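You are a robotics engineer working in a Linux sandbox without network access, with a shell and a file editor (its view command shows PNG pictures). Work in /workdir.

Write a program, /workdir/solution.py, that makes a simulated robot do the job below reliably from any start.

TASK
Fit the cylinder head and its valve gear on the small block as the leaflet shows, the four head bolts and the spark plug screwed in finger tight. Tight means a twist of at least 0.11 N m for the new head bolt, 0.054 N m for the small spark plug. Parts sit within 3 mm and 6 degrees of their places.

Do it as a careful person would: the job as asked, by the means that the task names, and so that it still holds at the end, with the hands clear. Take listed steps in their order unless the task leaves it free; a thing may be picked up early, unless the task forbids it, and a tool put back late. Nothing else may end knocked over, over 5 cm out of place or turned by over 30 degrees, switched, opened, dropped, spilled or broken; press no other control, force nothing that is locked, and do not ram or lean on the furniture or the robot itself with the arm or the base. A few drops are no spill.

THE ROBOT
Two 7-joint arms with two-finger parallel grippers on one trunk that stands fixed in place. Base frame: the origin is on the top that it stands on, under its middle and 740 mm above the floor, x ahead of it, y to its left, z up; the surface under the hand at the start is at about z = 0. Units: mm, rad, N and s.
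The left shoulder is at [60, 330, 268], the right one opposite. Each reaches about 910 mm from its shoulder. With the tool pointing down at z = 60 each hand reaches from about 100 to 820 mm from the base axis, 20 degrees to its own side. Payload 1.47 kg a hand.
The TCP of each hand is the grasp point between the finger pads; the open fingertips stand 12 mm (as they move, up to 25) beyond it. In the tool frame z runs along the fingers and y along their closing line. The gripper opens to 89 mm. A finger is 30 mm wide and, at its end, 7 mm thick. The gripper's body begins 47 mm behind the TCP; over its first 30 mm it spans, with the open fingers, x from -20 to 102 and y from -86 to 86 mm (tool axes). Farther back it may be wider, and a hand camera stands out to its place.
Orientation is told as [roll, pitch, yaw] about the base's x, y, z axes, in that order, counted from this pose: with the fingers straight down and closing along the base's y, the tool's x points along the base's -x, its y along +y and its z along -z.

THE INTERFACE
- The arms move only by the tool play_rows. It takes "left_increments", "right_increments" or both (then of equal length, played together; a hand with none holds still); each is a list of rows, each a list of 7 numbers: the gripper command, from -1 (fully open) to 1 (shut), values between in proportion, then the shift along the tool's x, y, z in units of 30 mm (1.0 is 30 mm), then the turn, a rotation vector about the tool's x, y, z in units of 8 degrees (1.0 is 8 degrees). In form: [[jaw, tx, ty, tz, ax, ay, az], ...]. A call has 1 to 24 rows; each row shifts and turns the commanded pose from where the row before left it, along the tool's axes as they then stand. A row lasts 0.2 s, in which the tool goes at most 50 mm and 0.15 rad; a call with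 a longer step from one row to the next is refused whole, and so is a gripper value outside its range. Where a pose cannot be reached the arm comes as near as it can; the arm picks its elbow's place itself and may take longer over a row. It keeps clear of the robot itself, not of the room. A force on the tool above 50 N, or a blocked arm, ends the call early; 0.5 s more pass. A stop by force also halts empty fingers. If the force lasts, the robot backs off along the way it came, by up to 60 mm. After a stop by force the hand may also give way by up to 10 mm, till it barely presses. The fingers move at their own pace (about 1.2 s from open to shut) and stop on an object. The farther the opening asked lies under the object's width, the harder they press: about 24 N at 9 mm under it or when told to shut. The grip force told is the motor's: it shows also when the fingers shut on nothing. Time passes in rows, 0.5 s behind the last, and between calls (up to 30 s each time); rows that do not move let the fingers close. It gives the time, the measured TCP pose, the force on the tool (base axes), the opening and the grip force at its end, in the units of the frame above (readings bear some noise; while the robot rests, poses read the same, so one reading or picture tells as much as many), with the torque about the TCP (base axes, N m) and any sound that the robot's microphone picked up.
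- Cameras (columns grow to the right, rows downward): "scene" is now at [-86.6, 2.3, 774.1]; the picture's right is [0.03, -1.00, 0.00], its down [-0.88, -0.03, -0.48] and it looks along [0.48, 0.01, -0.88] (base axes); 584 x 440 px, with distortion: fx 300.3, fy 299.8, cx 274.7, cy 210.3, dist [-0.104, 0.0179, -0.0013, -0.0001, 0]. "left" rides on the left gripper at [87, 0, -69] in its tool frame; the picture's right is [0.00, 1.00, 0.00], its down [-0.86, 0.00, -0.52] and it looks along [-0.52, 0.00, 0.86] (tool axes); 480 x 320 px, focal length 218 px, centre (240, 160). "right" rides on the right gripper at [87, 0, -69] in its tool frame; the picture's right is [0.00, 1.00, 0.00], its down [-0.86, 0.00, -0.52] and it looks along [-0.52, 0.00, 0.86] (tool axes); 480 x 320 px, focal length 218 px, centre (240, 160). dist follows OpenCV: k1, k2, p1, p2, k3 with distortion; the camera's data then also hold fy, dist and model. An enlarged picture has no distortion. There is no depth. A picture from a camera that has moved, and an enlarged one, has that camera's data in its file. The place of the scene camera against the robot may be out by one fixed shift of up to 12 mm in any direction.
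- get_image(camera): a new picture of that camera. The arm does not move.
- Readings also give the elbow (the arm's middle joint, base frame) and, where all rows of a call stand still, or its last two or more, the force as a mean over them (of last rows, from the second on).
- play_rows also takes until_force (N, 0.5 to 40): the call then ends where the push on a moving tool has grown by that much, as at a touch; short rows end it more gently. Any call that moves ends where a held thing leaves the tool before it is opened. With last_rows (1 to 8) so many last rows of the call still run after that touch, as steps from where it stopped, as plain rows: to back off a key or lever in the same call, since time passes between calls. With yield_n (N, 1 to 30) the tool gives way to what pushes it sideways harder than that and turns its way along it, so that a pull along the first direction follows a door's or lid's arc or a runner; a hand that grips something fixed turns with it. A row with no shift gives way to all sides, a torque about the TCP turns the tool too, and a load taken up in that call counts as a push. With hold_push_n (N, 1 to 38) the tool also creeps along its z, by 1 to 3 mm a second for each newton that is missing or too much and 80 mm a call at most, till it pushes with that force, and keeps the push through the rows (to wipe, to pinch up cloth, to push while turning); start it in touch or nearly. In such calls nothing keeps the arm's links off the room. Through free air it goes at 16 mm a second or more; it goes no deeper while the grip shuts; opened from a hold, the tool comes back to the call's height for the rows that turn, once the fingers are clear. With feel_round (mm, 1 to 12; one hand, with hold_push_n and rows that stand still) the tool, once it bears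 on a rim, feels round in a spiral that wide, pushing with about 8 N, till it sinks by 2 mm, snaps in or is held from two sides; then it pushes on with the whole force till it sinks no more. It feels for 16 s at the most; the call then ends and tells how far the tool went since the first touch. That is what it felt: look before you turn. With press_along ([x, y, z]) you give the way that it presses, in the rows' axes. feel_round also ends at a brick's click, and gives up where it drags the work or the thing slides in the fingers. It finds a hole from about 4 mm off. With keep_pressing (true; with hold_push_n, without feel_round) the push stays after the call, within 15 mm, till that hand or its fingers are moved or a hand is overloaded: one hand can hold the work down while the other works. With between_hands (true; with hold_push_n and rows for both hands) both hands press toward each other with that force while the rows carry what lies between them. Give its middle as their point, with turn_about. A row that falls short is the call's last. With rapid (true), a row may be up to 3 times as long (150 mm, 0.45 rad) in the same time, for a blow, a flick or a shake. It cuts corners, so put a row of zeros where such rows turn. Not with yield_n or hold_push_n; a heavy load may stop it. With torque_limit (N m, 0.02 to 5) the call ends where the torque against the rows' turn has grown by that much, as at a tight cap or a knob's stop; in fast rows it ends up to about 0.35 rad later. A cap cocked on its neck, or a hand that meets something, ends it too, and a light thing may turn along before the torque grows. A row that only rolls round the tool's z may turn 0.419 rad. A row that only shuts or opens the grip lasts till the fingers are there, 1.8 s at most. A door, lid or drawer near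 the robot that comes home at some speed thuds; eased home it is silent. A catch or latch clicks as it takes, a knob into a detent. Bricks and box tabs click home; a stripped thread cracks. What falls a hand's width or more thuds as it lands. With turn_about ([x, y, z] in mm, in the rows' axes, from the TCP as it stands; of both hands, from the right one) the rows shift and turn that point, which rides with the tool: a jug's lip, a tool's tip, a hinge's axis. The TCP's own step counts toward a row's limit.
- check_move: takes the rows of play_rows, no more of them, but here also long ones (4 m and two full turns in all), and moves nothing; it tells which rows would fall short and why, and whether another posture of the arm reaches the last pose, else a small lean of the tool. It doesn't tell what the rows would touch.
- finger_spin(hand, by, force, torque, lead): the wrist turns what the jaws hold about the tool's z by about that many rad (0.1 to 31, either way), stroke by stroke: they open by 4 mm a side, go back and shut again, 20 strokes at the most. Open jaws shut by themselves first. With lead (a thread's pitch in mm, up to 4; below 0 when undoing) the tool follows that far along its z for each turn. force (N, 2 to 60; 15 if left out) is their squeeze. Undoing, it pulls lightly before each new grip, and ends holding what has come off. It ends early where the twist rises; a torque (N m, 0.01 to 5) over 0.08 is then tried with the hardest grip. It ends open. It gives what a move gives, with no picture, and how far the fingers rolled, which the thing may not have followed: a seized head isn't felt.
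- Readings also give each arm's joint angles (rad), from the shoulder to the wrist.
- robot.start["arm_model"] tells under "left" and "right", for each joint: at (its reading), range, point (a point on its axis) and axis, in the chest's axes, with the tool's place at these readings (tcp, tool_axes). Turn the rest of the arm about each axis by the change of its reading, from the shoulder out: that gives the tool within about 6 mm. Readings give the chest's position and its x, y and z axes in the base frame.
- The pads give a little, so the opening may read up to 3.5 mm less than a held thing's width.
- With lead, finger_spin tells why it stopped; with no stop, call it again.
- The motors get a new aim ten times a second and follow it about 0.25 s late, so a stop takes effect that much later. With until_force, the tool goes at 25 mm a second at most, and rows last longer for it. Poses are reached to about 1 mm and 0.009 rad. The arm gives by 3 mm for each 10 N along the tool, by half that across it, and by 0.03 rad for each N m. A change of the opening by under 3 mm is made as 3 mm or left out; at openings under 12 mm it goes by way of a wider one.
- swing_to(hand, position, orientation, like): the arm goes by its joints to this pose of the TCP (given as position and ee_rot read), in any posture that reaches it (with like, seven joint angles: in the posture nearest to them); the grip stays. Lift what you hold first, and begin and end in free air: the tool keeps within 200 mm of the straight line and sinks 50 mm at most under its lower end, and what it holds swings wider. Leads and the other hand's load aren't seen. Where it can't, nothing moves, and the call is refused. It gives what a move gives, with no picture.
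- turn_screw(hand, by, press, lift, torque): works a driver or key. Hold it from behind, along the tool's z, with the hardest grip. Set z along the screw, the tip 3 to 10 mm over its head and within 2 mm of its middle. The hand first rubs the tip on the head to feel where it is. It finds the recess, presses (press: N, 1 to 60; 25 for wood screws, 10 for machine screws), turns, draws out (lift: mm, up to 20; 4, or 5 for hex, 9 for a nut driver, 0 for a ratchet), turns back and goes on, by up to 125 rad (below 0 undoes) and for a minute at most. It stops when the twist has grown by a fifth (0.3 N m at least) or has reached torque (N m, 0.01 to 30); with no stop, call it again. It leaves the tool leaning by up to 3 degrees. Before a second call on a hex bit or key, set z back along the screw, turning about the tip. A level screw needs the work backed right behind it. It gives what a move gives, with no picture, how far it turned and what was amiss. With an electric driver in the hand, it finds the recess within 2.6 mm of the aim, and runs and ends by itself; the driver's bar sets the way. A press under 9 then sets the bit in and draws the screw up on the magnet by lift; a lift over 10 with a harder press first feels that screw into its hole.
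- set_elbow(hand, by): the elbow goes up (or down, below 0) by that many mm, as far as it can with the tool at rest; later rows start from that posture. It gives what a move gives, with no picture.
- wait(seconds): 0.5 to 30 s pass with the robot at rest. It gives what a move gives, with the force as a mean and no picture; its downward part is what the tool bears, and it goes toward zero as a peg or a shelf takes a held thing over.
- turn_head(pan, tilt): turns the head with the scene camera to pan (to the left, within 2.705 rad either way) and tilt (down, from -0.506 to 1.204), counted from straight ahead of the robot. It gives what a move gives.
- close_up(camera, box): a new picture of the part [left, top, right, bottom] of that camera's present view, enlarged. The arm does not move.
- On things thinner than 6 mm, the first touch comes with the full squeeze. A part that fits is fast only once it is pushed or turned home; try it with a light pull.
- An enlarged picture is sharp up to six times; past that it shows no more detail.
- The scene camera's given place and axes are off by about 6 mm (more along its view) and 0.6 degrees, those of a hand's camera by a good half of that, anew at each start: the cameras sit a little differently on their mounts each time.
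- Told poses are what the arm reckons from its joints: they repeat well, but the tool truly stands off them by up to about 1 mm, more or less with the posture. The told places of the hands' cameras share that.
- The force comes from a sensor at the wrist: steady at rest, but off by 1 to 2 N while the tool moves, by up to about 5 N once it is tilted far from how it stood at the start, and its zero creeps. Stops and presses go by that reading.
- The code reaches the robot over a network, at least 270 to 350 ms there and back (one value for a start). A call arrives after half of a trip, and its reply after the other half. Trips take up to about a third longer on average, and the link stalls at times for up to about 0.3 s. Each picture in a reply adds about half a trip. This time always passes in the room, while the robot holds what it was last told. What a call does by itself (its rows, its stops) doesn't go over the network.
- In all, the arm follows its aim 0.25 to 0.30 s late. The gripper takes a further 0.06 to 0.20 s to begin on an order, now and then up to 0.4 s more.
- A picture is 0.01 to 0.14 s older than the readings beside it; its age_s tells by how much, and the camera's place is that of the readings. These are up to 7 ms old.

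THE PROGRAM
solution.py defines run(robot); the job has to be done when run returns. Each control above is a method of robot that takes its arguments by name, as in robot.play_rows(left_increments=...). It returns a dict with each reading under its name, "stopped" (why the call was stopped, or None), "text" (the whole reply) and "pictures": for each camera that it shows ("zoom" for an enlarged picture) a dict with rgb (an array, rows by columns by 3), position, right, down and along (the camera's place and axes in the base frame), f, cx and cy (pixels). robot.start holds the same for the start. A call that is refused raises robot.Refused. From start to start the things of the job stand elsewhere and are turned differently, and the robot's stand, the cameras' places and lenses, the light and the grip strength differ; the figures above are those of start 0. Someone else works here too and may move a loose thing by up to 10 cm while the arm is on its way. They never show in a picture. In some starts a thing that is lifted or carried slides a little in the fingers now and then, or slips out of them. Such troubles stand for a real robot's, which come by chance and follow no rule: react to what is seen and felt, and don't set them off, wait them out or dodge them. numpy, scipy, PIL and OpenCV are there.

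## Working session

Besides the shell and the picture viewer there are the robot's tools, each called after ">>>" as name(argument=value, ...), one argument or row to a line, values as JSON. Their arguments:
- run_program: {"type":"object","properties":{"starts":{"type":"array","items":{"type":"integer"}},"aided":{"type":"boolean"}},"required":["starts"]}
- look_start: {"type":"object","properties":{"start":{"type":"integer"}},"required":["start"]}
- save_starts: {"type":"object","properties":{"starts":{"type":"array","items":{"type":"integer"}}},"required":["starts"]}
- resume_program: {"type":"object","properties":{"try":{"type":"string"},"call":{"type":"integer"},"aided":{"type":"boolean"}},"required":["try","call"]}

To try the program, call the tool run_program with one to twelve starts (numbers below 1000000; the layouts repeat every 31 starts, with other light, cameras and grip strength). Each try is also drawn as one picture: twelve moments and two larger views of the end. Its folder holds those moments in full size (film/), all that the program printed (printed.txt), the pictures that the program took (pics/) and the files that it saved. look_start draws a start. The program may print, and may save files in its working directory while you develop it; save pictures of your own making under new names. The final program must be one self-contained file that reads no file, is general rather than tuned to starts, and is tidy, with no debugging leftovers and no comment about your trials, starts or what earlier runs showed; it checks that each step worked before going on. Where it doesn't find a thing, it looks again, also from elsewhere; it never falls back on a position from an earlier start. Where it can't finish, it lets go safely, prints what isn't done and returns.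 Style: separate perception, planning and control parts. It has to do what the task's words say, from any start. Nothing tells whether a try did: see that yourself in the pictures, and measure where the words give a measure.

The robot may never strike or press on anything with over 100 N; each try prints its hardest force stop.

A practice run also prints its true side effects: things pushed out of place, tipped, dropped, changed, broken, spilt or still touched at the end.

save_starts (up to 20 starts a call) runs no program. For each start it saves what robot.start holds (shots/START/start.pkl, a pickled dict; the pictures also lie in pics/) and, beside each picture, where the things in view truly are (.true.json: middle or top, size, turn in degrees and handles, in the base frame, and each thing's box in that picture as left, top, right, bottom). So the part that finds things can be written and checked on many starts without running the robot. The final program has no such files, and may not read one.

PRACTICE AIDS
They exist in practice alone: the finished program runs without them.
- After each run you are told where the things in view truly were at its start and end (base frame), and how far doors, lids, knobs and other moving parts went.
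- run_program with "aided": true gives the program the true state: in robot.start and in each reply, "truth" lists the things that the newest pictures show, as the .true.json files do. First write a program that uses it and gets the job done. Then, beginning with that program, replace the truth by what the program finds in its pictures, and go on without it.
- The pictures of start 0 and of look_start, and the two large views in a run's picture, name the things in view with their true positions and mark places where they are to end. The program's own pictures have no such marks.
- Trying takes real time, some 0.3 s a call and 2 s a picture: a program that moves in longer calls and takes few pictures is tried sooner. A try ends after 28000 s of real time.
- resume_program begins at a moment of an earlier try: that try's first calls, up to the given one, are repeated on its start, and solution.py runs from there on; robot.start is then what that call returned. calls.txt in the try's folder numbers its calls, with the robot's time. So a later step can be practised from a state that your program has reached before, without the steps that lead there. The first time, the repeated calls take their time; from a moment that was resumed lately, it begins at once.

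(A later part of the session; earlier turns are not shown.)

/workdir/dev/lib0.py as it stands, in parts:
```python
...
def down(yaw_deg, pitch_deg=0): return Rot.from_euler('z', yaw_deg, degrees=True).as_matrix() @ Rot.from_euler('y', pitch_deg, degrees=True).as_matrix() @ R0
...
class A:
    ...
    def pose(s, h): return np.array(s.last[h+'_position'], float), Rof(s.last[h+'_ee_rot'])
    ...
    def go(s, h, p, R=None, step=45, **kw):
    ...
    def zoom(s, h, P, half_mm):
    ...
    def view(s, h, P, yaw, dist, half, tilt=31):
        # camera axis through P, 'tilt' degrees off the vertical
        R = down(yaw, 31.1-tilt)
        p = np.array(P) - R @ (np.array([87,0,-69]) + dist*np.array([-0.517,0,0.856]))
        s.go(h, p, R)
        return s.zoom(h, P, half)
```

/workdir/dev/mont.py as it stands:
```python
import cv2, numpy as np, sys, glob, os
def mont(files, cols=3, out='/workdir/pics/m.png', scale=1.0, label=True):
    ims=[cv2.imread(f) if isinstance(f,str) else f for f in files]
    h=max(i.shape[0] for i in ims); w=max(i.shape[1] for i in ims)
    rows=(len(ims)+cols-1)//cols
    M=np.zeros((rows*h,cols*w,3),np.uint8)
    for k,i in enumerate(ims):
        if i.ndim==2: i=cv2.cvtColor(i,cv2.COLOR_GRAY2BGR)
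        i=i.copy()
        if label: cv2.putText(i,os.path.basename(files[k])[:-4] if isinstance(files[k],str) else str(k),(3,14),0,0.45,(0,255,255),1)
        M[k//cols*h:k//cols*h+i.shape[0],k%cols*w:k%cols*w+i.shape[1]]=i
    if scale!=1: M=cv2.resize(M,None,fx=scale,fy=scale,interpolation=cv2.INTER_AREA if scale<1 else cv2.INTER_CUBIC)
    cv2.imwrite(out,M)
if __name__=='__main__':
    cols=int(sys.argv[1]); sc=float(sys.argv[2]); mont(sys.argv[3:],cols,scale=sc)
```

```bash
cd /workdir; cut -c1-200 runs/004_start0/printed.txt | grep -v ^zoom | head -32; python3 dev/mont.py 4 1.0 $(ls runs/004_start0/pics/*.png | tail -n +4)
```

```text
go left [250. 400. 330.] err [0.2 0.  1.2] [0. 0. 0.] F [0.1, 0.3, -0.2] stop None pics [] clock 3.3 real 0.70
go right [ 300. -200.  250.] err [-0.2 -0.1 -0.7] [ 0.06 -0.29  0.06] F [-0.2, -0.1, -0.3] stop None pics [] clock 4.8 real 0.31
go right [196.9 -68.  105.7] err [-0.63 -0.3   1.34] [-0.4  0.3  0. ] F [-0.4, -0.2, -0.4] stop None pics [] clock 6.7 real 0.43
go right [ 222.9 -126.   104.7] err [-0.03  0.3  -0.36] [ 0.57 -0.1   0.11] F [-0.1, -0.2, 0.2] stop None pics [] clock 8.6 real 0.35
go right [ 272.8 -126.    97. ] err [1.15 0.1  0.32] [-0.1   0.01 -0.11] F [0.2, -0.6, 0.0] stop None pics [] clock 10.8 real 0.40
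go right [ 341.9 -342.   101.7] err [-1.43 -0.3  -0.36] [0.4  0.13 0.17] F [-0.1, -0.1, 0.1] stop None pics [] clock 13.3 real 0.48
go right [ 350. -300.  150.] err [ 0.1  0.7 -0.1] [-0.4  -0.12  0.06] F [-0.3, -0.2, -0.2] stop None pics [] clock 15.1 real 0.32
go right [ 329.7 -207.   109.7] err [ 0.63 -0.63 -0.06] [-0.33  0.07 -0.2 ] F [-0.4, -0.5, 0.1] stop None pics [] clock 16.5 real 0.33
go right [ 383.2 -208.1  112. ] err [-0.07 -0.09  0.42] [ 0.36  0.03 -0.24] F [0.2, -0.1, 0.4] stop None pics [] clock 18.9 real 0.42
go right [ 364.4 -267.4  107.4] err [ 9.38 26.89  2.62] [-22.     9.95 -37.04] F [-0.1, -0.1, 0.2] stop None pics [] clock 21.9 real 0.64
go right [ 350. -250.  200.] err [-1.1  0.8 -0.5] [-0.4   0.11  0.  ] F [0.3, -0.4, 0.1] stop None pics [] clock 25.2 real 0.67
go right [ 401.8 -232.   169.7] err [ 0.18 -0.4   0.38] [ 0.    0.52 -0.11] F [-0.5, 0.5, 0.0] stop None pics [] clock 26.6 real 0.46
go right [ 516.  -232.   171.6] err [-0.27  0.9   0.24] [ 0.16 -0.42  0.34] F [0.0, 0.6, -0.1] stop None pics [] clock 29.3 real 0.48
go right [ 300. -250.  220.] err [ 0.3  0.3 -0.6] [-0.06 -0.69 -0.4 ] F [0.1, -0.6, 0.1] stop None pics [] clock 31.6 real 0.46
go right [ 153.2 -240.   176.5] err [-0.56 -0.9   1.1 ] [-0.17  0.42  0.  ] F [0.0, 0.1, -0.1] stop None pics [] clock 33.3 real 0.50
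grip 88 88.7 0.0 35.4
grip 56 56.1 0.1 37.5
grip 22 22.0 0.1 39.7
grip 10 9.9 0.1 41.6
grip 0 0.0 19.7 43.6
go right [ 162.9 -240.9  178. ] err [-0.5  0.4  0.7] [-0.11  0.11  0.11] F [-0.1, -0.1, 0.1] stop None pics [] clock 45.1 real 0.29
go right [ 162.9 -240.9  178. ] err [ 0.8  0.3 -0.6] [0.4  0.   0.11] F [-0.2, -0.3, 0.0] stop None pics [] clock 46.2 real 0.26
go right [ 162.9 -240.9  178. ] err [-0.3 -0.4  0.4] [-0.11 -0.    0.11] F [-0.2, -0.2, 0.1] stop None pics [] clock 47.2 real 0.30
go right [ 162.9 -240.9  178. ] err [-0.3  0.6  0.3] [-0.11 -0.    0.11] F [-0.3, 0.1, 0.3] stop None pics [] clock 48.3 real 0.26
go right [ 162.9 -230.9  183. ] err [ 0.5 -0.2 -0.7] [-0.17 -0.    0.11] F [-0.4, 0.0, 0.0] stop None pics [] clock 49.4 real 0.28
go right [ 162.9 -230.9  183. ] err [-0.4 -0.7  0.3] [ 0.29 -0.12 -0.4 ] F [-0.2, -0.3, 0.2] stop None pics [] clock 50.5 real 0.48
go right [ 162.9 -230.9  183. ] err [-0.5  0.5  0.3] [-0.11 -0.11  0.11] F [-0.1, -0.3, 0.0] stop None pics [] clock 51.6 real 0.27
go right [ 162.9 -230.9  183. ] err [0.3 0.5 0.2] [-0.11 -0.11  0.11] F [-0.2, -0.1, 0.3] stop None pics [] clock 52.7 real 0.64
0.2 [163.2, -230.4, 183.2] [-0.002, -0.002, 0.002] 53.8
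0.2 [163.2, -230.4, 183.2] [-0.002, -0.002, 0.002] 54.9
0.2 [163.2, -230.4, 183.2] [-0.002, -0.002, 0.002] 56.0
0.2 [163.2, -230.4, 183.2] [-0.002, -0.002, 0.002] 57.0
```

View /workdir/pics/m.png

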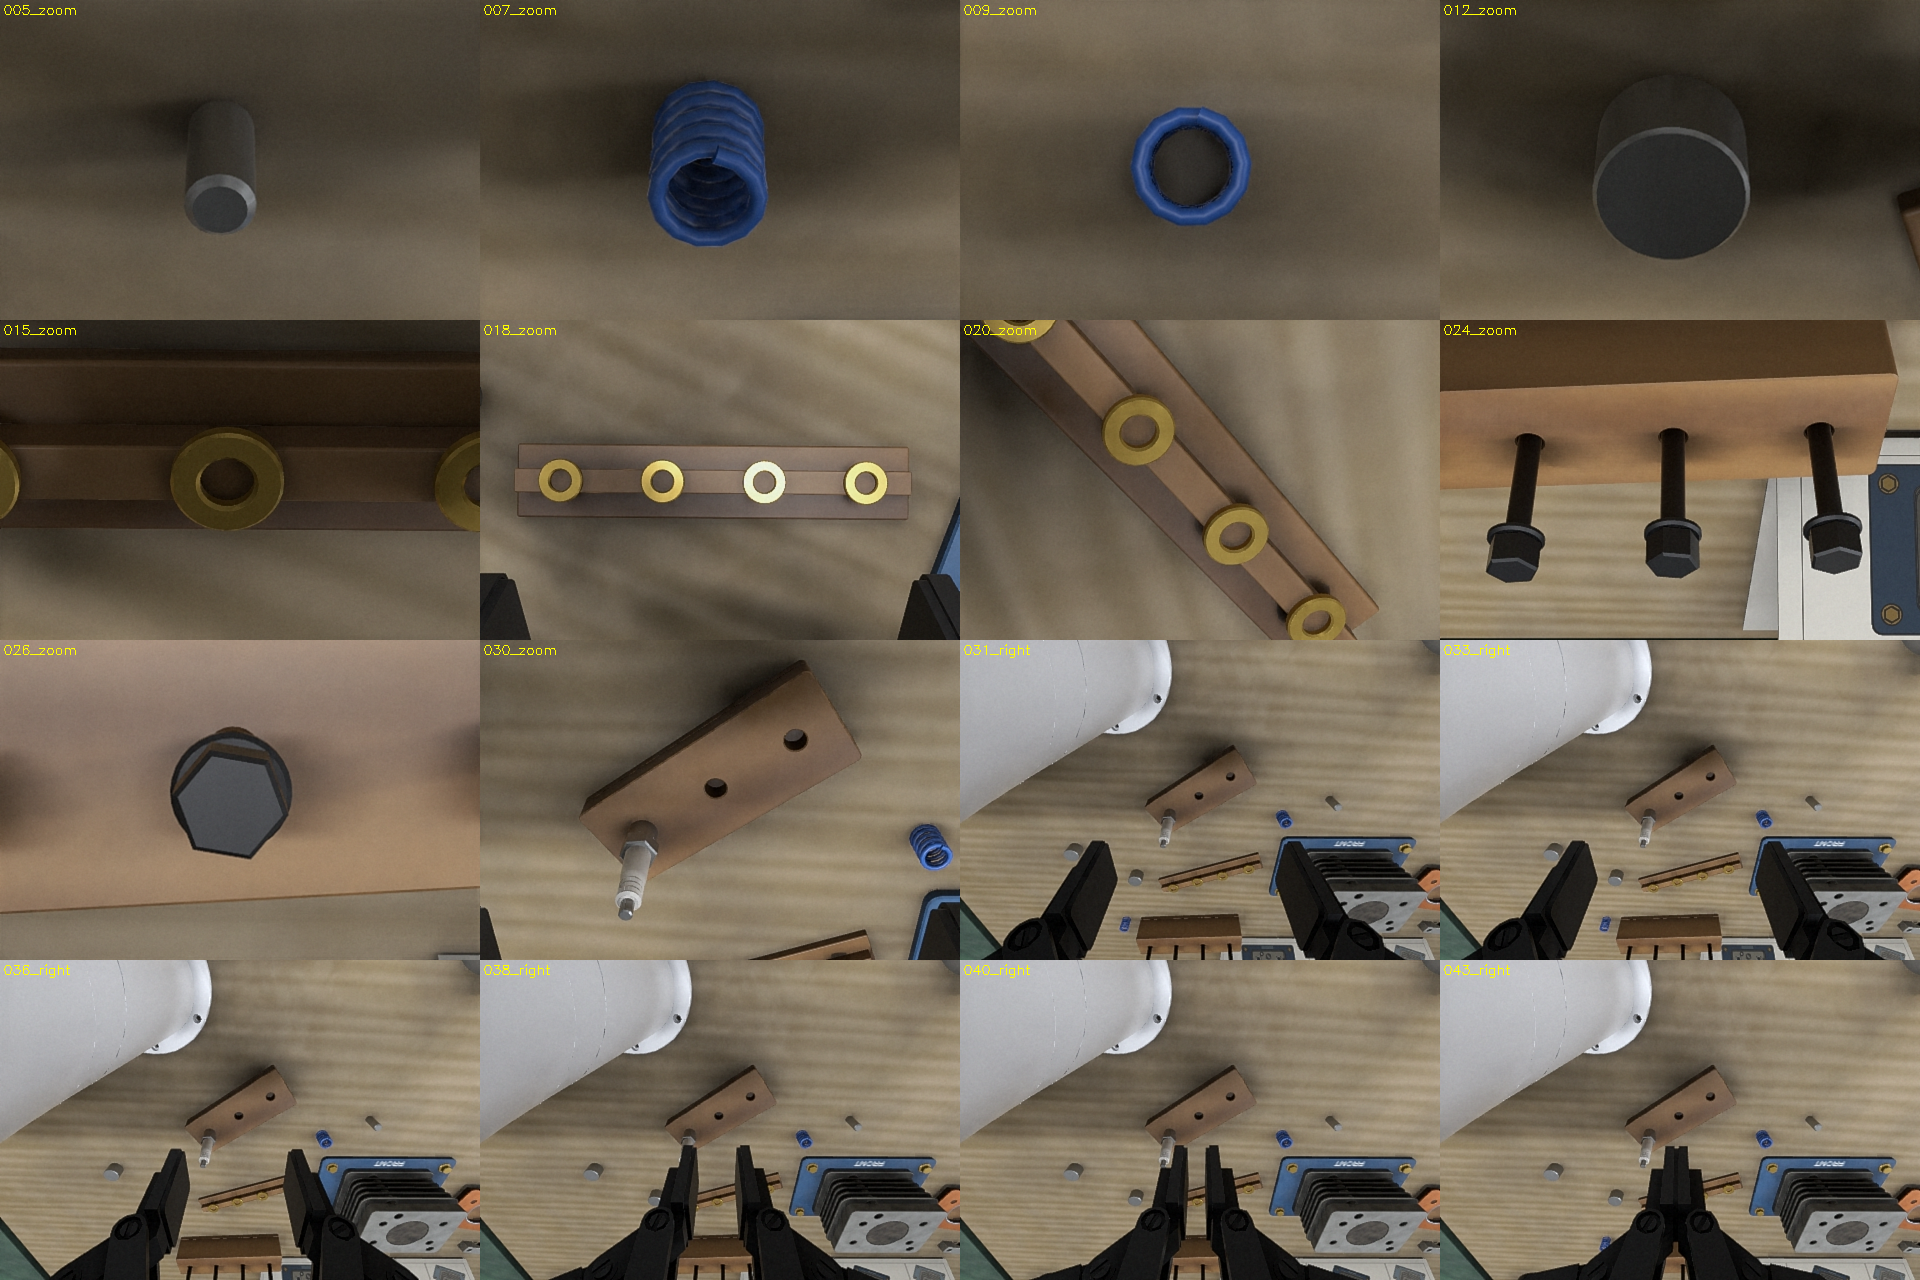

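```bash
cd /workdir; cat >> dev/lib0.py <<'EOF'
    def near(s, h, P, yaw, height, half, lean=12):
        # vertical tool, ray to P 'lean' degrees off the vertical
        R = down(yaw)
        c = np.array(P, float) + [0,0,height] + R[:,0]*height*np.tan(np.radians(lean))
        s.go(h, c - R @ [87,0,-69], R)
        return s.zoom(h, P, half)
EOF
cat > dev/e3.py <<'EOF'
def run(robot):
    a = A(robot)
    B=[336.5,-20,85]
    a.go('left', [250,400,330])
    for h in ('right','left'):
        a.go(h, [330,-20,250], down(0))
        log=[]
        for yaw in (0,-45,-90,-135,-90,0,45,90,135,90,0):
            a.go(h, [336.5,-20,200], down(yaw))
            print(a.last['text'].split('allow a turn')[-1][:50])
            a.zoom(h, B, 70)
        for yaw in (0,-90,0,90,0):
            a.near(h, B, yaw, 190, 55)
        a.near(h, B, 0, 280, 55)
        a.near(h, B, 0, 150, 55, lean=18)
        a.view(h, B, 0, 200, 55, tilt=0)
        a.view(h, B, 0, 200, 55, tilt=55)
        a.go(h, [336.5,-20,200], down(0))
        if h=='right':
            for ax in (1,2,3):
              for d in [0.25]*14+[-0.25]*14:
                row=[-1,0,0,0,0,0,0]; row[ax]=d/30
                a.last = robot.play_rows(right_increments=[row])
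                print('S',ax,d, a.last['right_position'], a.last['right_ee_rot'], a.last['right_joint angles'])
            a.go(h, [300,-400,330])
EOF
cat dev/lib0.py dev/e3.py > solution.py
```

```text
(no output)
```

>>> run_program(
  starts=[0],
  aided=true,
)

```text
start 0: the program ran to its end; ended at 219 s after 170 calls; force stops 0; side effects: none; picture: runs/005_start0/film.png
truly, at the start (base frame, mm): head dowel middle [208.0, -68.0, 12.0], turned 165.0 degrees; head gasket middle [379.0, 169.0, 15.0], turned -101.0 degrees; small cylinder head middle [203.0, 218.0, 23.0], turned -145.0 degrees; valve spring middle [478.0, -379.0, 11.0], turned -134.0 degrees; bucket tappet middle [297.0, -427.0, 8.0], turned 126.0 degrees; valve spring middle [234.0, -126.0, 11.0], turned -9.0 degrees; bucket tappet middle [353.0, -342.0, 8.0], turned -39.0 degrees; short camshaft middle [312.0, 454.0, 17.0], turned 2.0 degrees; camshaft cap middle [494.0, 225.0, 7.0], turned -9.0 degrees; camshaft cap middle [411.0, 307.0, 7.0], turned -21.0 degrees; head washer middle [325.0, -164.0, 16.0], turned -69.0 degrees; head washer middle [340.0, -203.0, 16.0], turned -69.0 degrees; head washer middle [355.0, -242.0, 16.0], turned -69.0 degrees; head washer middle [369.0, -281.0, 16.0], turned -69.0 degrees; new head bolt middle [488.0, -184.0, 49.0], turned -86.0 degrees; new head bolt middle [491.0, -232.0, 49.0], turned -69.0 degrees
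truly, at the end (base frame, mm): head dowel middle [208.0, -68.0, 12.0], turned 165.0 degrees; head gasket middle [379.0, 169.0, 15.0], turned -101.0 degrees; small cylinder head middle [203.0, 218.0, 23.0], turned -145.0 degrees; valve spring middle [478.0, -379.0, 11.0], turned -134.0 degrees; bucket tappet middle [297.0, -427.0, 8.0], turned 126.0 degrees; valve spring middle [234.0, -126.0, 11.0], turned -9.0 degrees; bucket tappet middle [353.0, -342.0, 8.0], turned -39.0 degrees; short camshaft middle [312.0, 454.0, 17.0], turned 2.0 degrees; camshaft cap middle [494.0, 225.0, 7.0], turned -9.0 degrees; camshaft cap middle [411.0, 307.0, 7.0], turned -21.0 degrees; head washer middle [325.0, -164.0, 16.0], turned -69.0 degrees; head washer middle [340.0, -203.0, 16.0], turned -69.0 degrees; head washer middle [355.0, -242.0, 16.0], turned -69.0 degrees; head washer middle [369.0, -281.0, 16.0], turned -69.0 degrees; new head bolt middle [488.0, -184.0, 49.0], turned -86.0 degrees; new head bolt middle [491.0, -232.0, 49.0], turned -69.0 degrees
480, 3) real 0.33
go left [336.5 -20.  200. ] err [-0.5  0.1  0.3] [-0.   -0.11 -0.22] F [-0.2, -0.3, 0.2] stop None pics [] clock 186.8 real 0.54
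 about the tool's z of: [3.316, -3.491]
chest posi
zoom 2.12 times; it has an f, cx and cy of its own (320, 480, 3) real 0.30
go left [336.5 -20.  200. ] err [0.4 0.1 0.4] [ 0.11 -0.   -0.11] F [-0.2, -0.1, 0.1] stop None pics [] clock 190.6 real 0.77
 about the tool's z of: [1.745, -5.061]
chest posi
zoom 2.12 times; it has an f, cx and cy of its own (320, 480, 3) real 0.49
go left [383.1 -20.  206. ] err [-0.51 -0.2   0.3 ] [ 0.11  0.4  -0.  ] F [0.1, -0.7, 0.1] stop None pics [] clock 192.4 real 0.34
zoom 2.46 times; it has an f, cx and cy of its own (320, 480, 3) real 0.30
go left [336.5 -66.6 206. ] err [0.6  0.41 0.5 ] [ 0.06 -0.11  0.27] F [0.2, -0.1, 0.3] stop None pics [] clock 196.2 real 0.95
zoom 2.46 times; it has an f, cx and cy of its own (320, 480, 3) real 0.36
go left [383.1 -20.  206. ] err [-0.61 -0.2  -0.3 ] [-0.17 -0.17 -0.  ] F [0.0, -0.2, 0.0] stop None pics [] clock 200.0 real 0.84
zoom 2.44 times; it has an f, cx and cy of its own (320, 480, 3) real 0.38
go left [336.5  26.6 206. ] err [ 0.3   0.19 -0.5 ] [0.   0.   0.07] F [0.1, -0.4, 0.5] stop None pics [] clock 203.8 real 0.83
zoom 2.44 times; it has an f, cx and cy of its own (320, 480, 3) real 0.54
go left [383.1 -20.  206. ] err [ 0.89 -0.3  -0.4 ] [ 0.11 -0.06 -0.29] F [0.3, -0.1, 0.6] stop None pics [] clock 207.6 real 0.85
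zoom 2.44 times; it has an f, cx and cy of its own (320, 480, 3) real 0.37
go left [364. -20. 296.] err [-1.18  0.2   0.2 ] [-0.17  0.29 -0.11] F [0.1, -0.2, 0.0] stop None pics [] clock 209.6 real 0.43
zoom 3.64 times; it has an f, cx and cy of its own (320, 480, 3) real 0.29
go left [374.8 -20.  166. ] err [ 0.94 -0.3  -0.5 ] [ 0.11 -0.23 -0.11] F [0.3, -0.5, 0.0] stop None pics [] clock 211.5 real 0.40
zoom 2.03 times; it has an f, cx and cy of its own (320, 480, 3) real 0.31
go left [375.2 -20.  181. ] err [-0.35  0.2   0.32] [-0.44 -0.1   0.38] F [-0.3, -0.7, 0.8] stop None pics [] clock 213.7 real 0.50
zoom 2.67 times; it has an f, cx and cy of its own (320, 480, 3) real 0.31
go left [280.1 -20.  171.8] err [ 0.6   0.7  -0.19] [ 0.47  0.18 -0.08] F [-0.3, 0.7, -0.2] stop None pics [] clock 216.5 real 0.58
zoom 2.67 times; it has an f, cx and cy of its own (320, 480, 3) real 0.46
go left [336.5 -20.  200. ] err [-0.6  0.3  0. ] [-0.52  0.23  0.  ] F [0.2, -0.4, 0.6] stop None pics [] clock 218.4 real 0.39
```

```bash
cd /workdir; grep "^S" runs/005_start0/printed.txt | head -60; grep -A1 "^go" runs/005_start0/printed.txt | grep -v "^--" | cut -c1-110 | head -26; python3 dev/mont.py 5 0.75 runs/005_start0/pics/*zoom.png
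```

```text
S 1 0.25 [337.0, -20.5, 199.2] [0.002, 0.0, 0.005] [2.667, -1.492, -1.121, 2.164, -1.241, 1.892, -1.384]
S 1 0.25 [337.0, -20.5, 199.2] [0.002, 0.0, 0.003] [2.667, -1.492, -1.121, 2.164, -1.241, 1.892, -1.384]
S 1 0.25 [337.0, -20.5, 199.2] [0.002, 0.0, 0.003] [2.667, -1.492, -1.121, 2.164, -1.241, 1.892, -1.384]
S 1 0.25 [335.8, -20.3, 200.2] [0.002, 0.0, 0.003] [2.669, -1.491, -1.117, 2.166, -1.237, 1.892, -1.381]
S 1 0.25 [335.8, -20.3, 200.1] [0.002, 0.0, 0.003] [2.669, -1.491, -1.117, 2.166, -1.237, 1.892, -1.381]
S 1 0.25 [335.8, -20.3, 200.1] [0.002, 0.0, 0.003] [2.669, -1.491, -1.117, 2.166, -1.237, 1.892, -1.381]
S 1 0.25 [335.8, -20.3, 200.2] [0.002, 0.0, 0.003] [2.669, -1.491, -1.117, 2.166, -1.237, 1.892, -1.381]
S 1 0.25 [335.8, -20.3, 200.1] [0.002, 0.0, 0.003] [2.669, -1.491, -1.119, 2.166, -1.237, 1.892, -1.381]
S 1 0.25 [334.9, -20.4, 200.2] [0.002, 0.0, 0.003] [2.667, -1.491, -1.117, 2.168, -1.236, 1.89, -1.379]
S 1 0.25 [334.9, -20.4, 200.2] [0.002, 0.0, 0.003] [2.669, -1.491, -1.117, 2.168, -1.236, 1.89, -1.379]
S 1 0.25 [334.9, -20.4, 200.2] [0.002, 0.0, 0.003] [2.669, -1.491, -1.117, 2.168, -1.236, 1.89, -1.379]
S 1 0.25 [334.9, -20.4, 200.2] [0.002, 0.0, 0.003] [2.669, -1.491, -1.117, 2.168, -1.236, 1.89, -1.379]
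S 1 0.25 [334.9, -20.4, 200.2] [0.002, 0.0, 0.003] [2.669, -1.491, -1.117, 2.168, -1.236, 1.89, -1.379]
S 1 0.25 [333.7, -20.3, 200.0] [0.002, 0.0, 0.003] [2.667, -1.491, -1.117, 2.169, -1.236, 1.89, -1.377]
S 1 -0.25 [333.7, -20.3, 200.0] [0.002, 0.0, 0.003] [2.667, -1.491, -1.117, 2.169, -1.236, 1.89, -1.377]
S 1 -0.25 [333.7, -20.3, 200.0] [0.002, 0.0, 0.003] [2.667, -1.491, -1.117, 2.169, -1.236, 1.89, -1.377]
S 1 -0.25 [335.0, -20.4, 200.0] [0.002, 0.0, 0.003] [2.667, -1.489, -1.119, 2.168, -1.236, 1.89, -1.379]
S 1 -0.25 [334.9, -20.4, 200.0] [0.002, 0.0, 0.003] [2.667, -1.491, -1.119, 2.168, -1.236, 1.89, -1.379]
S 1 -0.25 [334.9, -20.4, 200.0] [0.002, 0.0, 0.003] [2.667, -1.489, -1.119, 2.168, -1.236, 1.89, -1.379]
S 1 -0.25 [334.9, -20.4, 200.0] [0.002, 0.0, 0.003] [2.667, -1.491, -1.119, 2.168, -1.236, 1.89, -1.379]
S 1 -0.25 [334.9, -20.4, 200.0] [0.002, 0.0, 0.003] [2.667, -1.489, -1.119, 2.168, -1.236, 1.89, -1.379]
S 1 -0.25 [335.9, -20.4, 200.0] [0.002, 0.0, 0.003] [2.667, -1.489, -1.119, 2.166, -1.237, 1.89, -1.382]
S 1 -0.25 [335.8, -20.4, 200.1] [0.002, 0.0, 0.003] [2.667, -1.489, -1.119, 2.166, -1.237, 1.89, -1.382]
S 1 -0.25 [335.8, -20.4, 200.1] [0.002, 0.0, 0.003] [2.667, -1.489, -1.119, 2.166, -1.237, 1.89, -1.382]
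S 1 -0.25 [335.8, -20.4, 200.1] [0.002, 0.0, 0.003] [2.667, -1.489, -1.119, 2.166, -1.237, 1.89, -1.382]
S 1 -0.25 [335.8, -20.4, 200.1] [0.002, 0.0, 0.003] [2.667, -1.489, -1.119, 2.166, -1.237, 1.89, -1.382]
S 1 -0.25 [337.0, -20.4, 199.9] [0.002, 0.0, 0.003] [2.667, -1.489, -1.121, 2.164, -1.237, 1.89, -1.384]
S 1 -0.25 [336.9, -20.4, 199.9] [0.002, 0.0, 0.003] [2.667, -1.489, -1.121, 2.164, -1.237, 1.89, -1.384]
S 2 0.25 [336.9, -20.4, 199.9] [0.002, 0.0, 0.003] [2.667, -1.489, -1.121, 2.164, -1.237, 1.89, -1.384]
S 2 0.25 [336.8, -19.4, 199.8] [0.002, 0.0, 0.003] [2.67, -1.487, -1.121, 2.161, -1.237, 1.888, -1.384]
S 2 0.25 [336.8, -19.5, 199.8] [0.002, 0.0, 0.003] [2.67, -1.487, -1.121, 2.161, -1.237, 1.888, -1.384]
S 2 0.25 [336.8, -19.5, 199.8] [0.002, 0.0, 0.003] [2.67, -1.487, -1.121, 2.161, -1.237, 1.888, -1.384]
S 2 0.25 [336.8, -19.5, 199.8] [0.002, 0.0, 0.003] [2.67, -1.487, -1.121, 2.161, -1.237, 1.888, -1.384]
S 2 0.25 [336.8, -19.5, 199.8] [0.002, 0.0, 0.003] [2.67, -1.487, -1.121, 2.161, -1.237, 1.888, -1.384]
S 2 0.25 [336.9, -18.3, 199.9] [0.002, 0.0, 0.003] [2.672, -1.485, -1.122, 2.159, -1.239, 1.887, -1.382]
S 2 0.25 [336.9, -18.4, 199.9] [0.002, 0.0, 0.003] [2.672, -1.485, -1.122, 2.159, -1.239, 1.887, -1.382]
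S 2 0.25 [336.9, -18.4, 199.9] [0.002, 0.0, 0.003] [2.672, -1.485, -1.122, 2.159, -1.239, 1.887, -1.382]
S 2 0.25 [336.9, -18.4, 199.9] [0.002, 0.0, 0.003] [2.672, -1.485, -1.122, 2.159, -1.239, 1.887, -1.382]
S 2 0.25 [336.9, -18.4, 199.9] [0.002, 0.0, 0.003] [2.672, -1.485, -1.122, 2.159, -1.239, 1.887, -1.382]
S 2 0.25 [336.8, -17.3, 199.8] [0.002, 0.0, 0.003] [2.676, -1.484, -1.124, 2.157, -1.239, 1.887, -1.382]
S 2 0.25 [336.8, -17.4, 199.8] [0.002, 0.0, 0.003] [2.676, -1.485, -1.124, 2.157, -1.239, 1.887, -1.382]
S 2 0.25 [336.8, -17.4, 199.8] [0.002, 0.0, 0.003] [2.676, -1.485, -1.124, 2.157, -1.239, 1.887, -1.382]
S 2 -0.25 [336.8, -17.4, 199.8] [0.002, 0.0, 0.003] [2.676, -1.485, -1.124, 2.157, -1.239, 1.887, -1.382]
S 2 -0.25 [336.8, -17.4, 199.8] [0.002, 0.0, 0.003] [2.676, -1.485, -1.124, 2.157, -1.239, 1.887, -1.382]
S 2 -0.25 [336.8, -17.4, 199.8] [0.002, 0.0, 0.003] [2.676, -1.485, -1.124, 2.157, -1.239, 1.887, -1.382]
S 2 -0.25 [336.8, -18.3, 199.8] [0.002, 0.0, 0.003] [2.672, -1.485, -1.122, 2.159, -1.237, 1.887, -1.382]
S 2 -0.25 [336.8, -18.3, 199.8] [0.002, 0.0, 0.003] [2.672, -1.485, -1.122, 2.159, -1.237, 1.887, -1.382]
S 2 -0.25 [336.8, -18.3, 199.7] [0.002, 0.0, 0.003] [2.672, -1.485, -1.122, 2.159, -1.237, 1.887, -1.382]
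S 2 -0.25 [336.8, -18.3, 199.7] [0.002, 0.0, 0.003] [2.672, -1.485, -1.122, 2.159, -1.237, 1.887, -1.382]
S 2 -0.25 [336.8, -18.3, 199.7] [0.002, 0.0, 0.003] [2.672, -1.485, -1.122, 2.159, -1.237, 1.887, -1.382]
S 2 -0.25 [337.1, -19.3, 199.7] [0.002, 0.0, 0.003] [2.669, -1.485, -1.122, 2.162, -1.237, 1.887, -1.384]
S 2 -0.25 [337.0, -19.3, 199.7] [0.002, 0.0, 0.003] [2.669, -1.485, -1.122, 2.162, -1.237, 1.887, -1.384]
S 2 -0.25 [337.0, -19.3, 199.7] [0.002, 0.0, 0.003] [2.669, -1.485, -1.122, 2.162, -1.237, 1.887, -1.384]
S 2 -0.25 [337.0, -19.3, 199.7] [0.002, 0.0, 0.003] [2.669, -1.485, -1.122, 2.162, -1.237, 1.887, -1.384]
S 2 -0.25 [337.0, -19.3, 199.7] [0.002, 0.0, 0.003] [2.669, -1.485, -1.122, 2.162, -1.237, 1.887, -1.384]
S 2 -0.25 [336.9, -20.3, 199.7] [0.002, 0.0, 0.003] [2.665, -1.487, -1.121, 2.164, -1.237, 1.887, -1.384]
S 3 0.25 [336.8, -20.3, 199.7] [0.002, 0.0, 0.003] [2.665, -1.487, -1.121, 2.164, -1.237, 1.887, -1.384]
S 3 0.25 [336.8, -20.3, 199.7] [0.002, 0.0, 0.003] [2.665, -1.487, -1.121, 2.164, -1.237, 1.887, -1.384]
S 3 0.25 [336.8, -20.3, 199.7] [0.002, 0.0, 0.003] [2.665, -1.487, -1.121, 2.164, -1.237, 1.887, -1.384]
S 3 0.25 [336.8, -20.4, 198.7] [0.002, 0.0, 0.003] [2.665, -1.487, -1.124, 2.166, -1.239, 1.885, -1.384]
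go left [250. 400. 330.] err [0.8 0.4 1. ] [0. 0. 0.] F [0.1, 0.5, -0.2] stop None pics [] clock 3.3 real 0.70
go right [330. -20. 250.] err [ 0.7 -0.4  0.3] [-0.11  0.   -0.11] F [-0.2, 0.0, 0.3] stop None pics [] clock 
go right [336.5 -20.  200. ] err [-0.3  0.8  0.2] [-0.11 -0.11 -0.11] F [-0.4, -0.2, 0.2] stop None pics [] cl
 about the tool's z of: [5.236, -1.571]
go right [336.5 -20.  200. ] err [-0.2  0.1  0.2] [0.32 0.16 0.31] F [-0.6, 0.2, 0.2] stop None pics [] clock 
 about the tool's z of: [4.538, -2.269]
go right [336.5 -20.  200. ] err [ 0.  -0.1  0.4] [-0.17  0.   -0.07] F [-0.4, -0.3, 0.2] stop None pics [] cl
 about the tool's z of: [3.665, -3.142]
go right [336.5 -20.  200. ] err [-0.9  0.1 -0.2] [ 0.28 -0.04 -0.1 ] F [-0.5, -0.1, -0.4] stop None pics [] c
 about the tool's z of: [2.967, -3.84]
go right [336.5 -20.  200. ] err [ 0.1  0.3 -0.3] [-0.06  0.23  0.1 ] F [0.2, 0.0, 0.3] stop None pics [] cloc
 about the tool's z of: [3.665, -3.142]
go right [336.5 -20.  200. ] err [0.4 0.6 0.2] [-0.11 -0.11 -0.  ] F [0.2, -0.2, 0.3] stop None pics [] clock 
 about the tool's z of: [5.236, -1.571]
go right [336.5 -20.  200. ] err [-0.4 -0.4 -0.6] [-0.08 -0.08  0.32] F [0.2, 0.0, 0.2] stop None pics [] cloc
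 about the tool's z of: [6.109, -0.698]
go right [336.5 -20.  200. ] err [-0.4  0.5 -0.6] [ 0.17  0.17 -0.1 ] F [-0.1, -0.1, 0.1] stop None pics [] cl
 about the tool's z of: [6.283, 0.0]
go right [336.5 -20.  200. ] err [1.  0.2 0.3] [  0.38   0.4  -33.7 ] F [0.1, -0.2, 0.3] stop None pics [] clo
 about the tool's z of: [6.109, 0.0]
go right [336.5 -20.  200. ] err [-1.3 -0.5  0.1] [-0.63 -0.57  0.3 ] F [0.0, -0.2, 0.3] stop None pics [] clo
 about the tool's z of: [6.283, -0.175]
go right [336.5 -20.  200. ] err [ 0.5 -0.1  0. ] [ 0.29  0.11 -0.17] F [-0.2, -0.3, -0.2] stop None pics [] c
 about the tool's z of: [5.061, -1.745]
go right [383.1 -20.  206. ] err [0.69 0.5  0.2 ] [0.29 0.23 0.11] F [-0.2, -0.1, 0.0] stop None pics [] clock
zoom 2.44 times; it has an f, cx and cy of its own (320, 480, 3) real 0.26
```

View /workdir/pics/m.png

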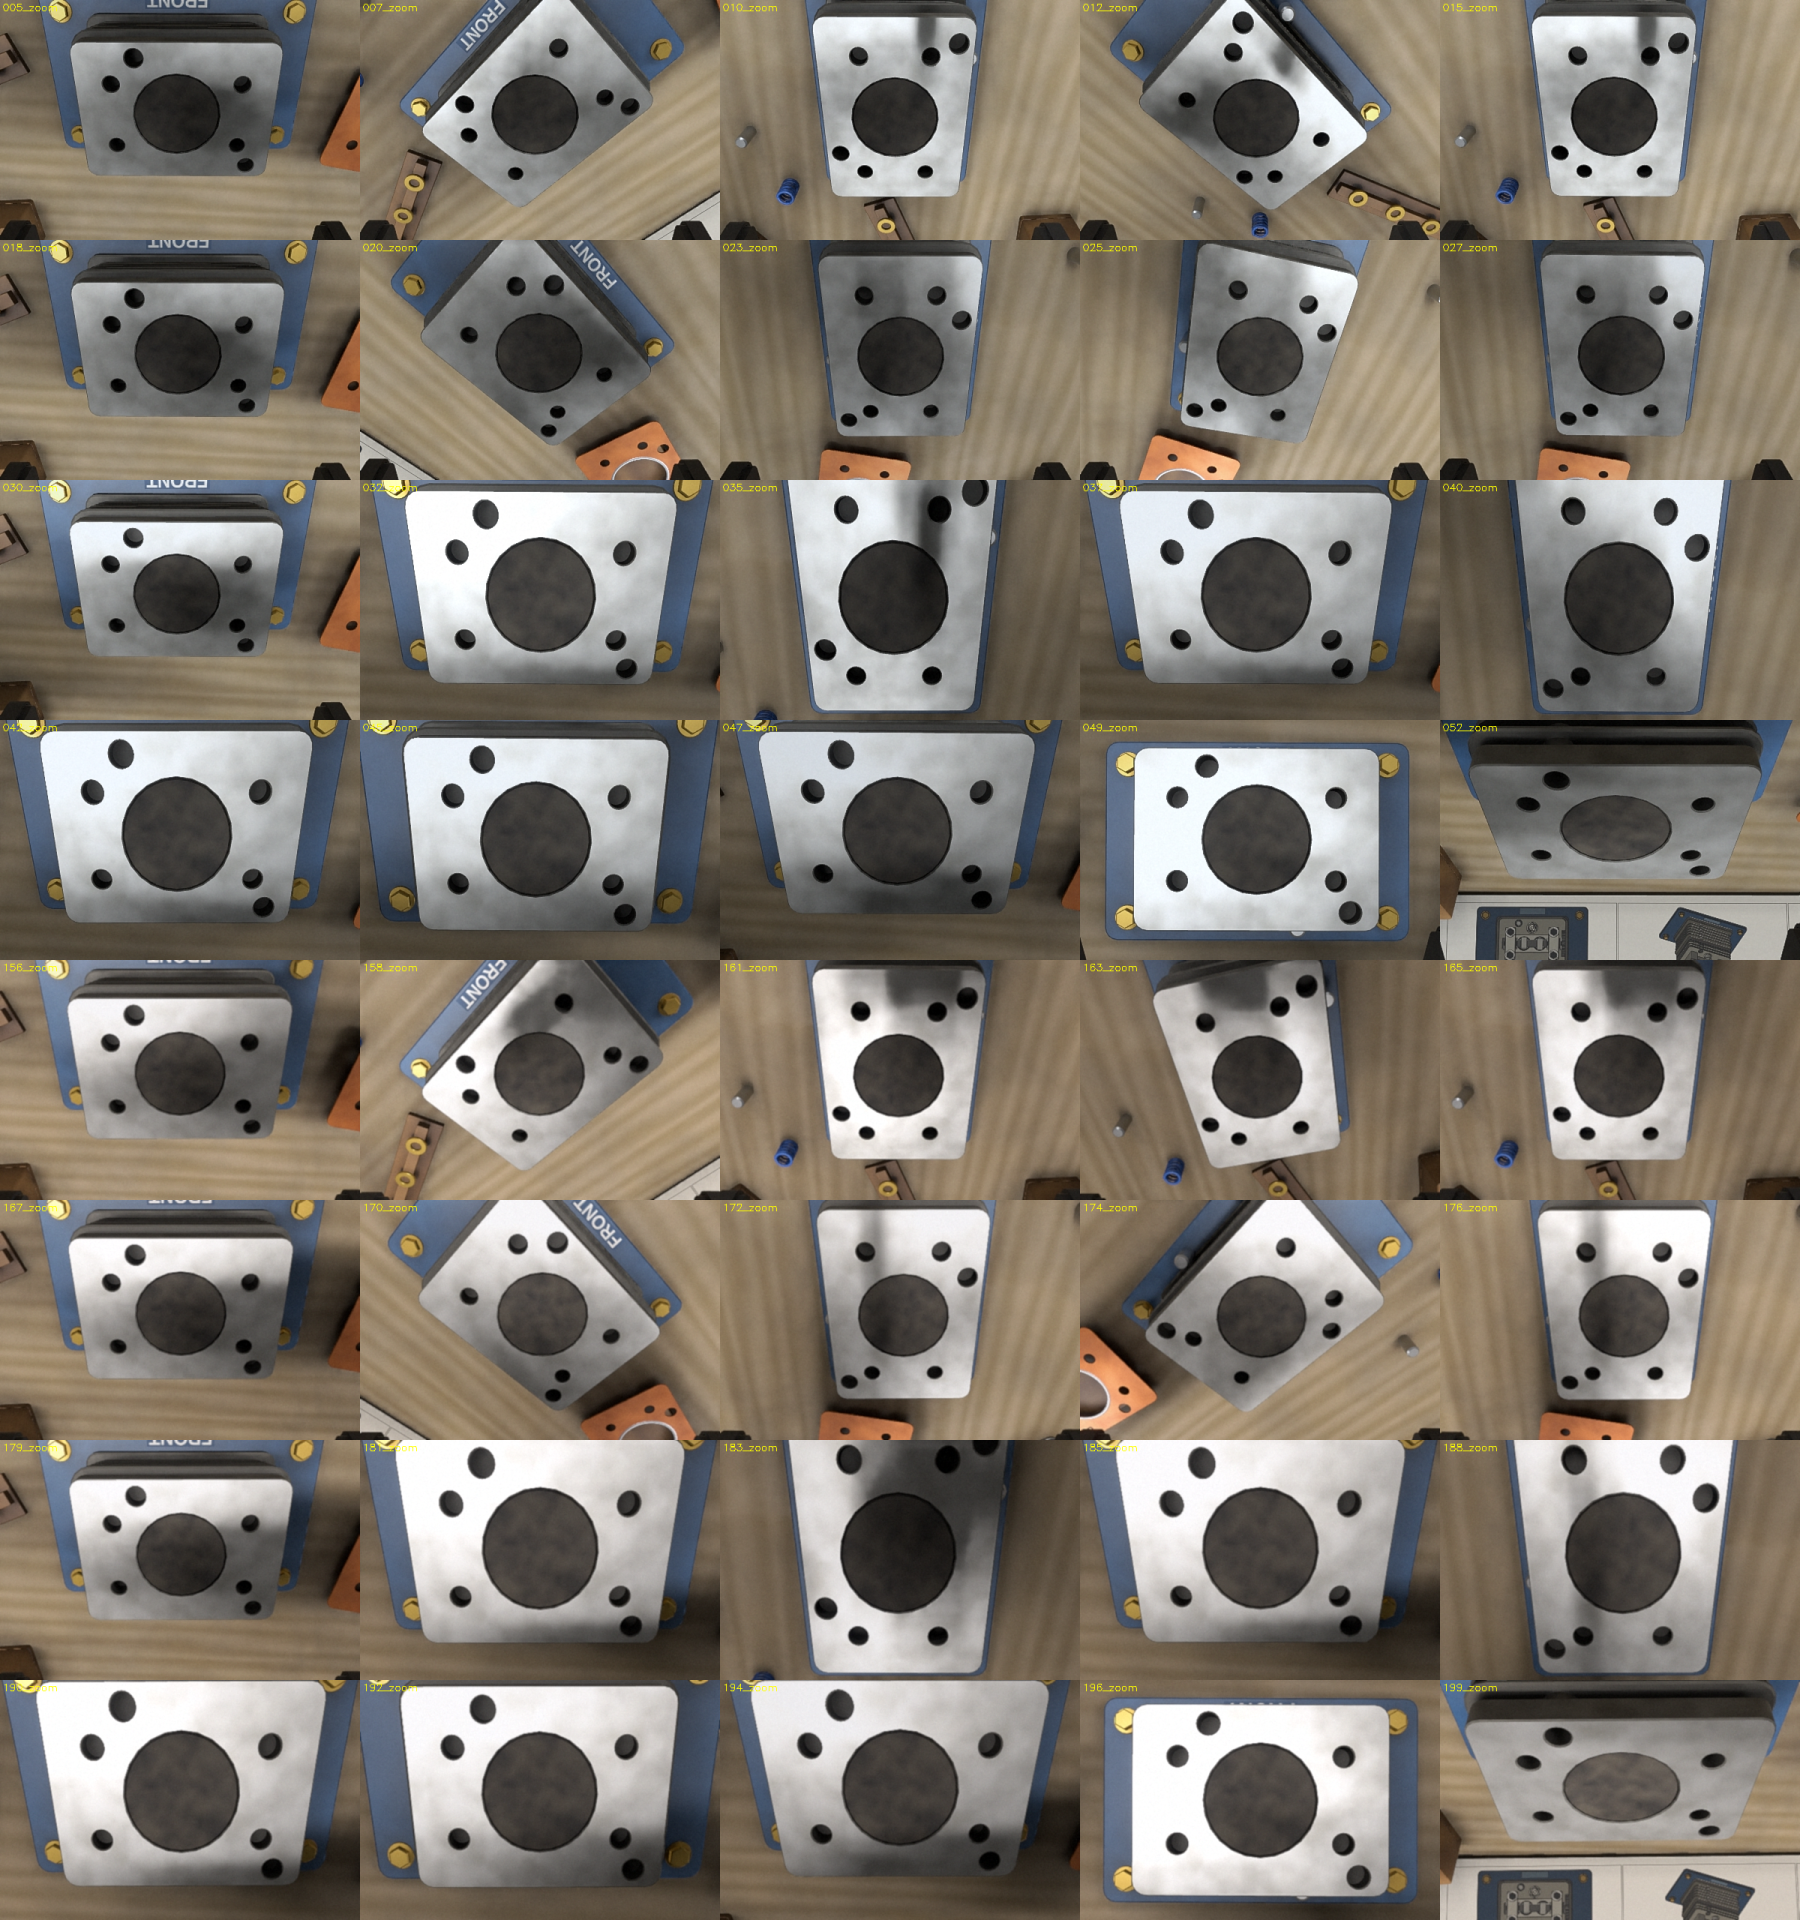

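```bash
cd /workdir; cat > dev/e4.py <<'EOF'
def run(robot):
    a = A(robot)
    h='right'
    p,R=a.pose(h)
    rng=np.random.default_rng(0)
    def play(steps, **kw):
        nonlocal p
        rows=[[-1]+[float(x) for x in R.T@np.array(s)/30]+[0,0,0] for s in steps]
        a.last=robot.play_rows(right_increments=rows, **kw)
        p=p+np.sum(steps,axis=0)
        q,Q=a.pose(h)
        return (q-p).round(2), (1000*Rot.from_matrix(Q@R.T).as_rotvec()).round(0)
    play([[-20,10,-30]]*2)
    for mode in ('big','last3','last1.5','last2.3z','zero','slow','uf'):
        for i in range(8):
            d=rng.normal(size=3); d*=20/np.linalg.norm(d)
            if i%2: d=-dp+rng.normal(size=3)
            dp=d
            u=d/np.linalg.norm(d)
            if mode=='big': e=play([d])
            if mode=='last3': e=play([d-3*u,3*u])
            if mode=='last1.5': e=play([d-1.5*u,1.5*u])
            if mode=='last2.3z': play([d+[0,0,2.3]]); e=play([[0,0,-2.3]])
            if mode=='zero': e=play([d,d*0,d*0,d*0])
            if mode=='slow': e=play([d/20]*20)
            if mode=='uf': e=play([d], until_force=10)
            print(mode, e, 'cmd', p.round(2), 'meas', a.last['right_position'])
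EOF
cat dev/lib0.py dev/e4.py > solution.py
```

```text
(no output)
```

>>> run_program(
  starts=[0],
  aided=true,
)

```text
start 0: the program ran to its end; ended at 113 s after 65 calls; force stops 0; side effects: none; picture: runs/006_start0/film.png
truly, at the start (base frame, mm): head dowel middle [208.0, -68.0, 12.0], turned 165.0 degrees; head gasket middle [379.0, 169.0, 15.0], turned -101.0 degrees; small cylinder head middle [203.0, 218.0, 23.0], turned -145.0 degrees; valve spring middle [478.0, -379.0, 11.0], turned -134.0 degrees; bucket tappet middle [297.0, -427.0, 8.0], turned 126.0 degrees; valve spring middle [234.0, -126.0, 11.0], turned -9.0 degrees; bucket tappet middle [353.0, -342.0, 8.0], turned -39.0 degrees; short camshaft middle [312.0, 454.0, 17.0], turned 2.0 degrees; camshaft cap middle [494.0, 225.0, 7.0], turned -9.0 degrees; camshaft cap middle [411.0, 307.0, 7.0], turned -21.0 degrees; head washer middle [325.0, -164.0, 16.0], turned -69.0 degrees; head washer middle [340.0, -203.0, 16.0], turned -69.0 degrees; head washer middle [355.0, -242.0, 16.0], turned -69.0 degrees; head washer middle [369.0, -281.0, 16.0], turned -69.0 degrees; new head bolt middle [488.0, -184.0, 49.0], turned -86.0 degrees; new head bolt middle [491.0, -232.0, 49.0], turned -69.0 degrees
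truly, at the end (base frame, mm): head dowel middle [208.0, -68.0, 12.0], turned 165.0 degrees; head gasket middle [379.0, 169.0, 15.0], turned -101.0 degrees; small cylinder head middle [203.0, 218.0, 23.0], turned -145.0 degrees; valve spring middle [478.0, -379.0, 11.0], turned -134.0 degrees; bucket tappet middle [297.0, -427.0, 8.0], turned 126.0 degrees; valve spring middle [234.0, -126.0, 11.0], turned -9.0 degrees; bucket tappet middle [353.0, -342.0, 8.0], turned -39.0 degrees; short camshaft middle [312.0, 454.0, 17.0], turned 2.0 degrees; camshaft cap middle [494.0, 225.0, 7.0], turned -9.0 degrees; camshaft cap middle [411.0, 307.0, 7.0], turned -21.0 degrees; head washer middle [325.0, -164.0, 16.0], turned -69.0 degrees; head washer middle [340.0, -203.0, 16.0], turned -69.0 degrees; head washer middle [355.0, -242.0, 16.0], turned -69.0 degrees; head washer middle [369.0, -281.0, 16.0], turned -69.0 degrees; new head bolt middle [488.0, -184.0, 49.0], turned -86.0 degrees; new head bolt middle [491.0, -232.0, 49.0], turned -69.0 degrees
([0., 0., 0.])) cmd [ 356.4  -205.94  212.25] meas [356.4, -205.8, 212.0]
zero (array([0.2 , 0.38, 0.53]), array([-2.,  0.,  0.])) cmd [ 360.5  -205.28  230.87] meas [360.7, -204.9, 231.4]
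zero (array([0.26, 0.06, 0.38]), array([0., 0., 0.])) cmd [ 354.94 -207.76  249.92] meas [355.2, -207.7, 250.3]
zero (array([ 0.15, -0.13,  0.37]), array([-2.,  0.,  0.])) cmd [ 362.15 -204.37  231.93] meas [362.3, -204.5, 232.3]
zero (array([-0.41,  0.25, -0.13]), array([0., 0., 0.])) cmd [ 363.11 -185.85  239.43] meas [362.7, -185.6, 239.3]
zero (array([0.22, 0.4 , 0.51]), array([0., 0., 2.])) cmd [ 363.18 -206.3   231.69] meas [363.4, -205.9, 232.2]
slow (array([-1.04, -1.4 ,  0.21]), array([0., 0., 0.])) cmd [ 359.84 -223.3   241.69] meas [358.8, -224.7, 241.9]
slow (array([-1.6 , -1.49, -0.04]), array([-2.,  0.,  0.])) cmd [ 362.7  -204.91  232.04] meas [361.1, -206.4, 232.0]
slow (array([-2.03, -1.32,  0.6 ]), array([-0., -2.,  0.])) cmd [ 358.73 -221.18  221.1 ] meas [356.7, -222.5, 221.7]
slow (array([-0.94, -2.61,  0.04]), array([-2.,  0.,  0.])) cmd [ 364.34 -206.19  231.46] meas [363.4, -208.8, 231.5]
slow (array([-1.63, -1.89,  0.06]), array([0., 0., 0.])) cmd [ 354.93 -194.51  218.24] meas [353.3, -196.4, 218.3]
slow (array([-1.85, -1.93,  0.28]), array([0., 0., 0.])) cmd [ 365.15 -206.67  231.62] meas [363.3, -208.6, 231.9]
slow (array([-2.67, -0.78, -0.17]), array([0., 0., 0.])) cmd [ 351.87 -211.52  245.77] meas [349.2, -212.3, 245.6]
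slow (array([-2.63, -1.63,  0.41]), array([-2.,  0.,  0.])) cmd [ 365.73 -206.87  232.19] meas [363.1, -208.5, 232.6]
uf (array([-2.09, -1.27, -0.2 ]), array([0., 0., 0.])) cmd [ 365.59 -217.73  215.4 ] meas [363.5, -219.0, 215.2]
uf (array([-2.88, -1.21, -0.29]), array([-2., -2.,  2.])) cmd [ 365.08 -206.19  231.69] meas [362.2, -207.4, 231.4]
uf (array([-2.12, -1.03, -0.09]), array([-2.,  0.,  0.])) cmd [ 381.12 -194.37  229.89] meas [379.0, -195.4, 229.8]
uf (array([-2.11, -2.22, -0.28]), array([-0., -2.,  0.])) cmd [ 363.61 -204.98  233.28] meas [361.5, -207.2, 233.0]
uf (array([-2.54, -1.65,  0.24]), array([-0., -2.,  0.])) cmd [ 353.44 -214.55  218.96] meas [350.9, -216.2, 219.2]
uf (array([-2.31, -1.37, -0.33]), array([-2.,  0.,  2.])) cmd [ 364.91 -205.33  234.13] meas [362.6, -206.7, 233.8]
uf (array([-2.78, -1.53, -0.  ]), array([-2., -2., -0.])) cmd [ 359.58 -186.17  236.3 ] meas [356.8, -187.7, 236.3]
uf (array([-2.78, -2.17,  0.21]), array([0., 0., 0.])) cmd [ 363.68 -205.13  234.09] meas [360.9, -207.3, 234.3]
```

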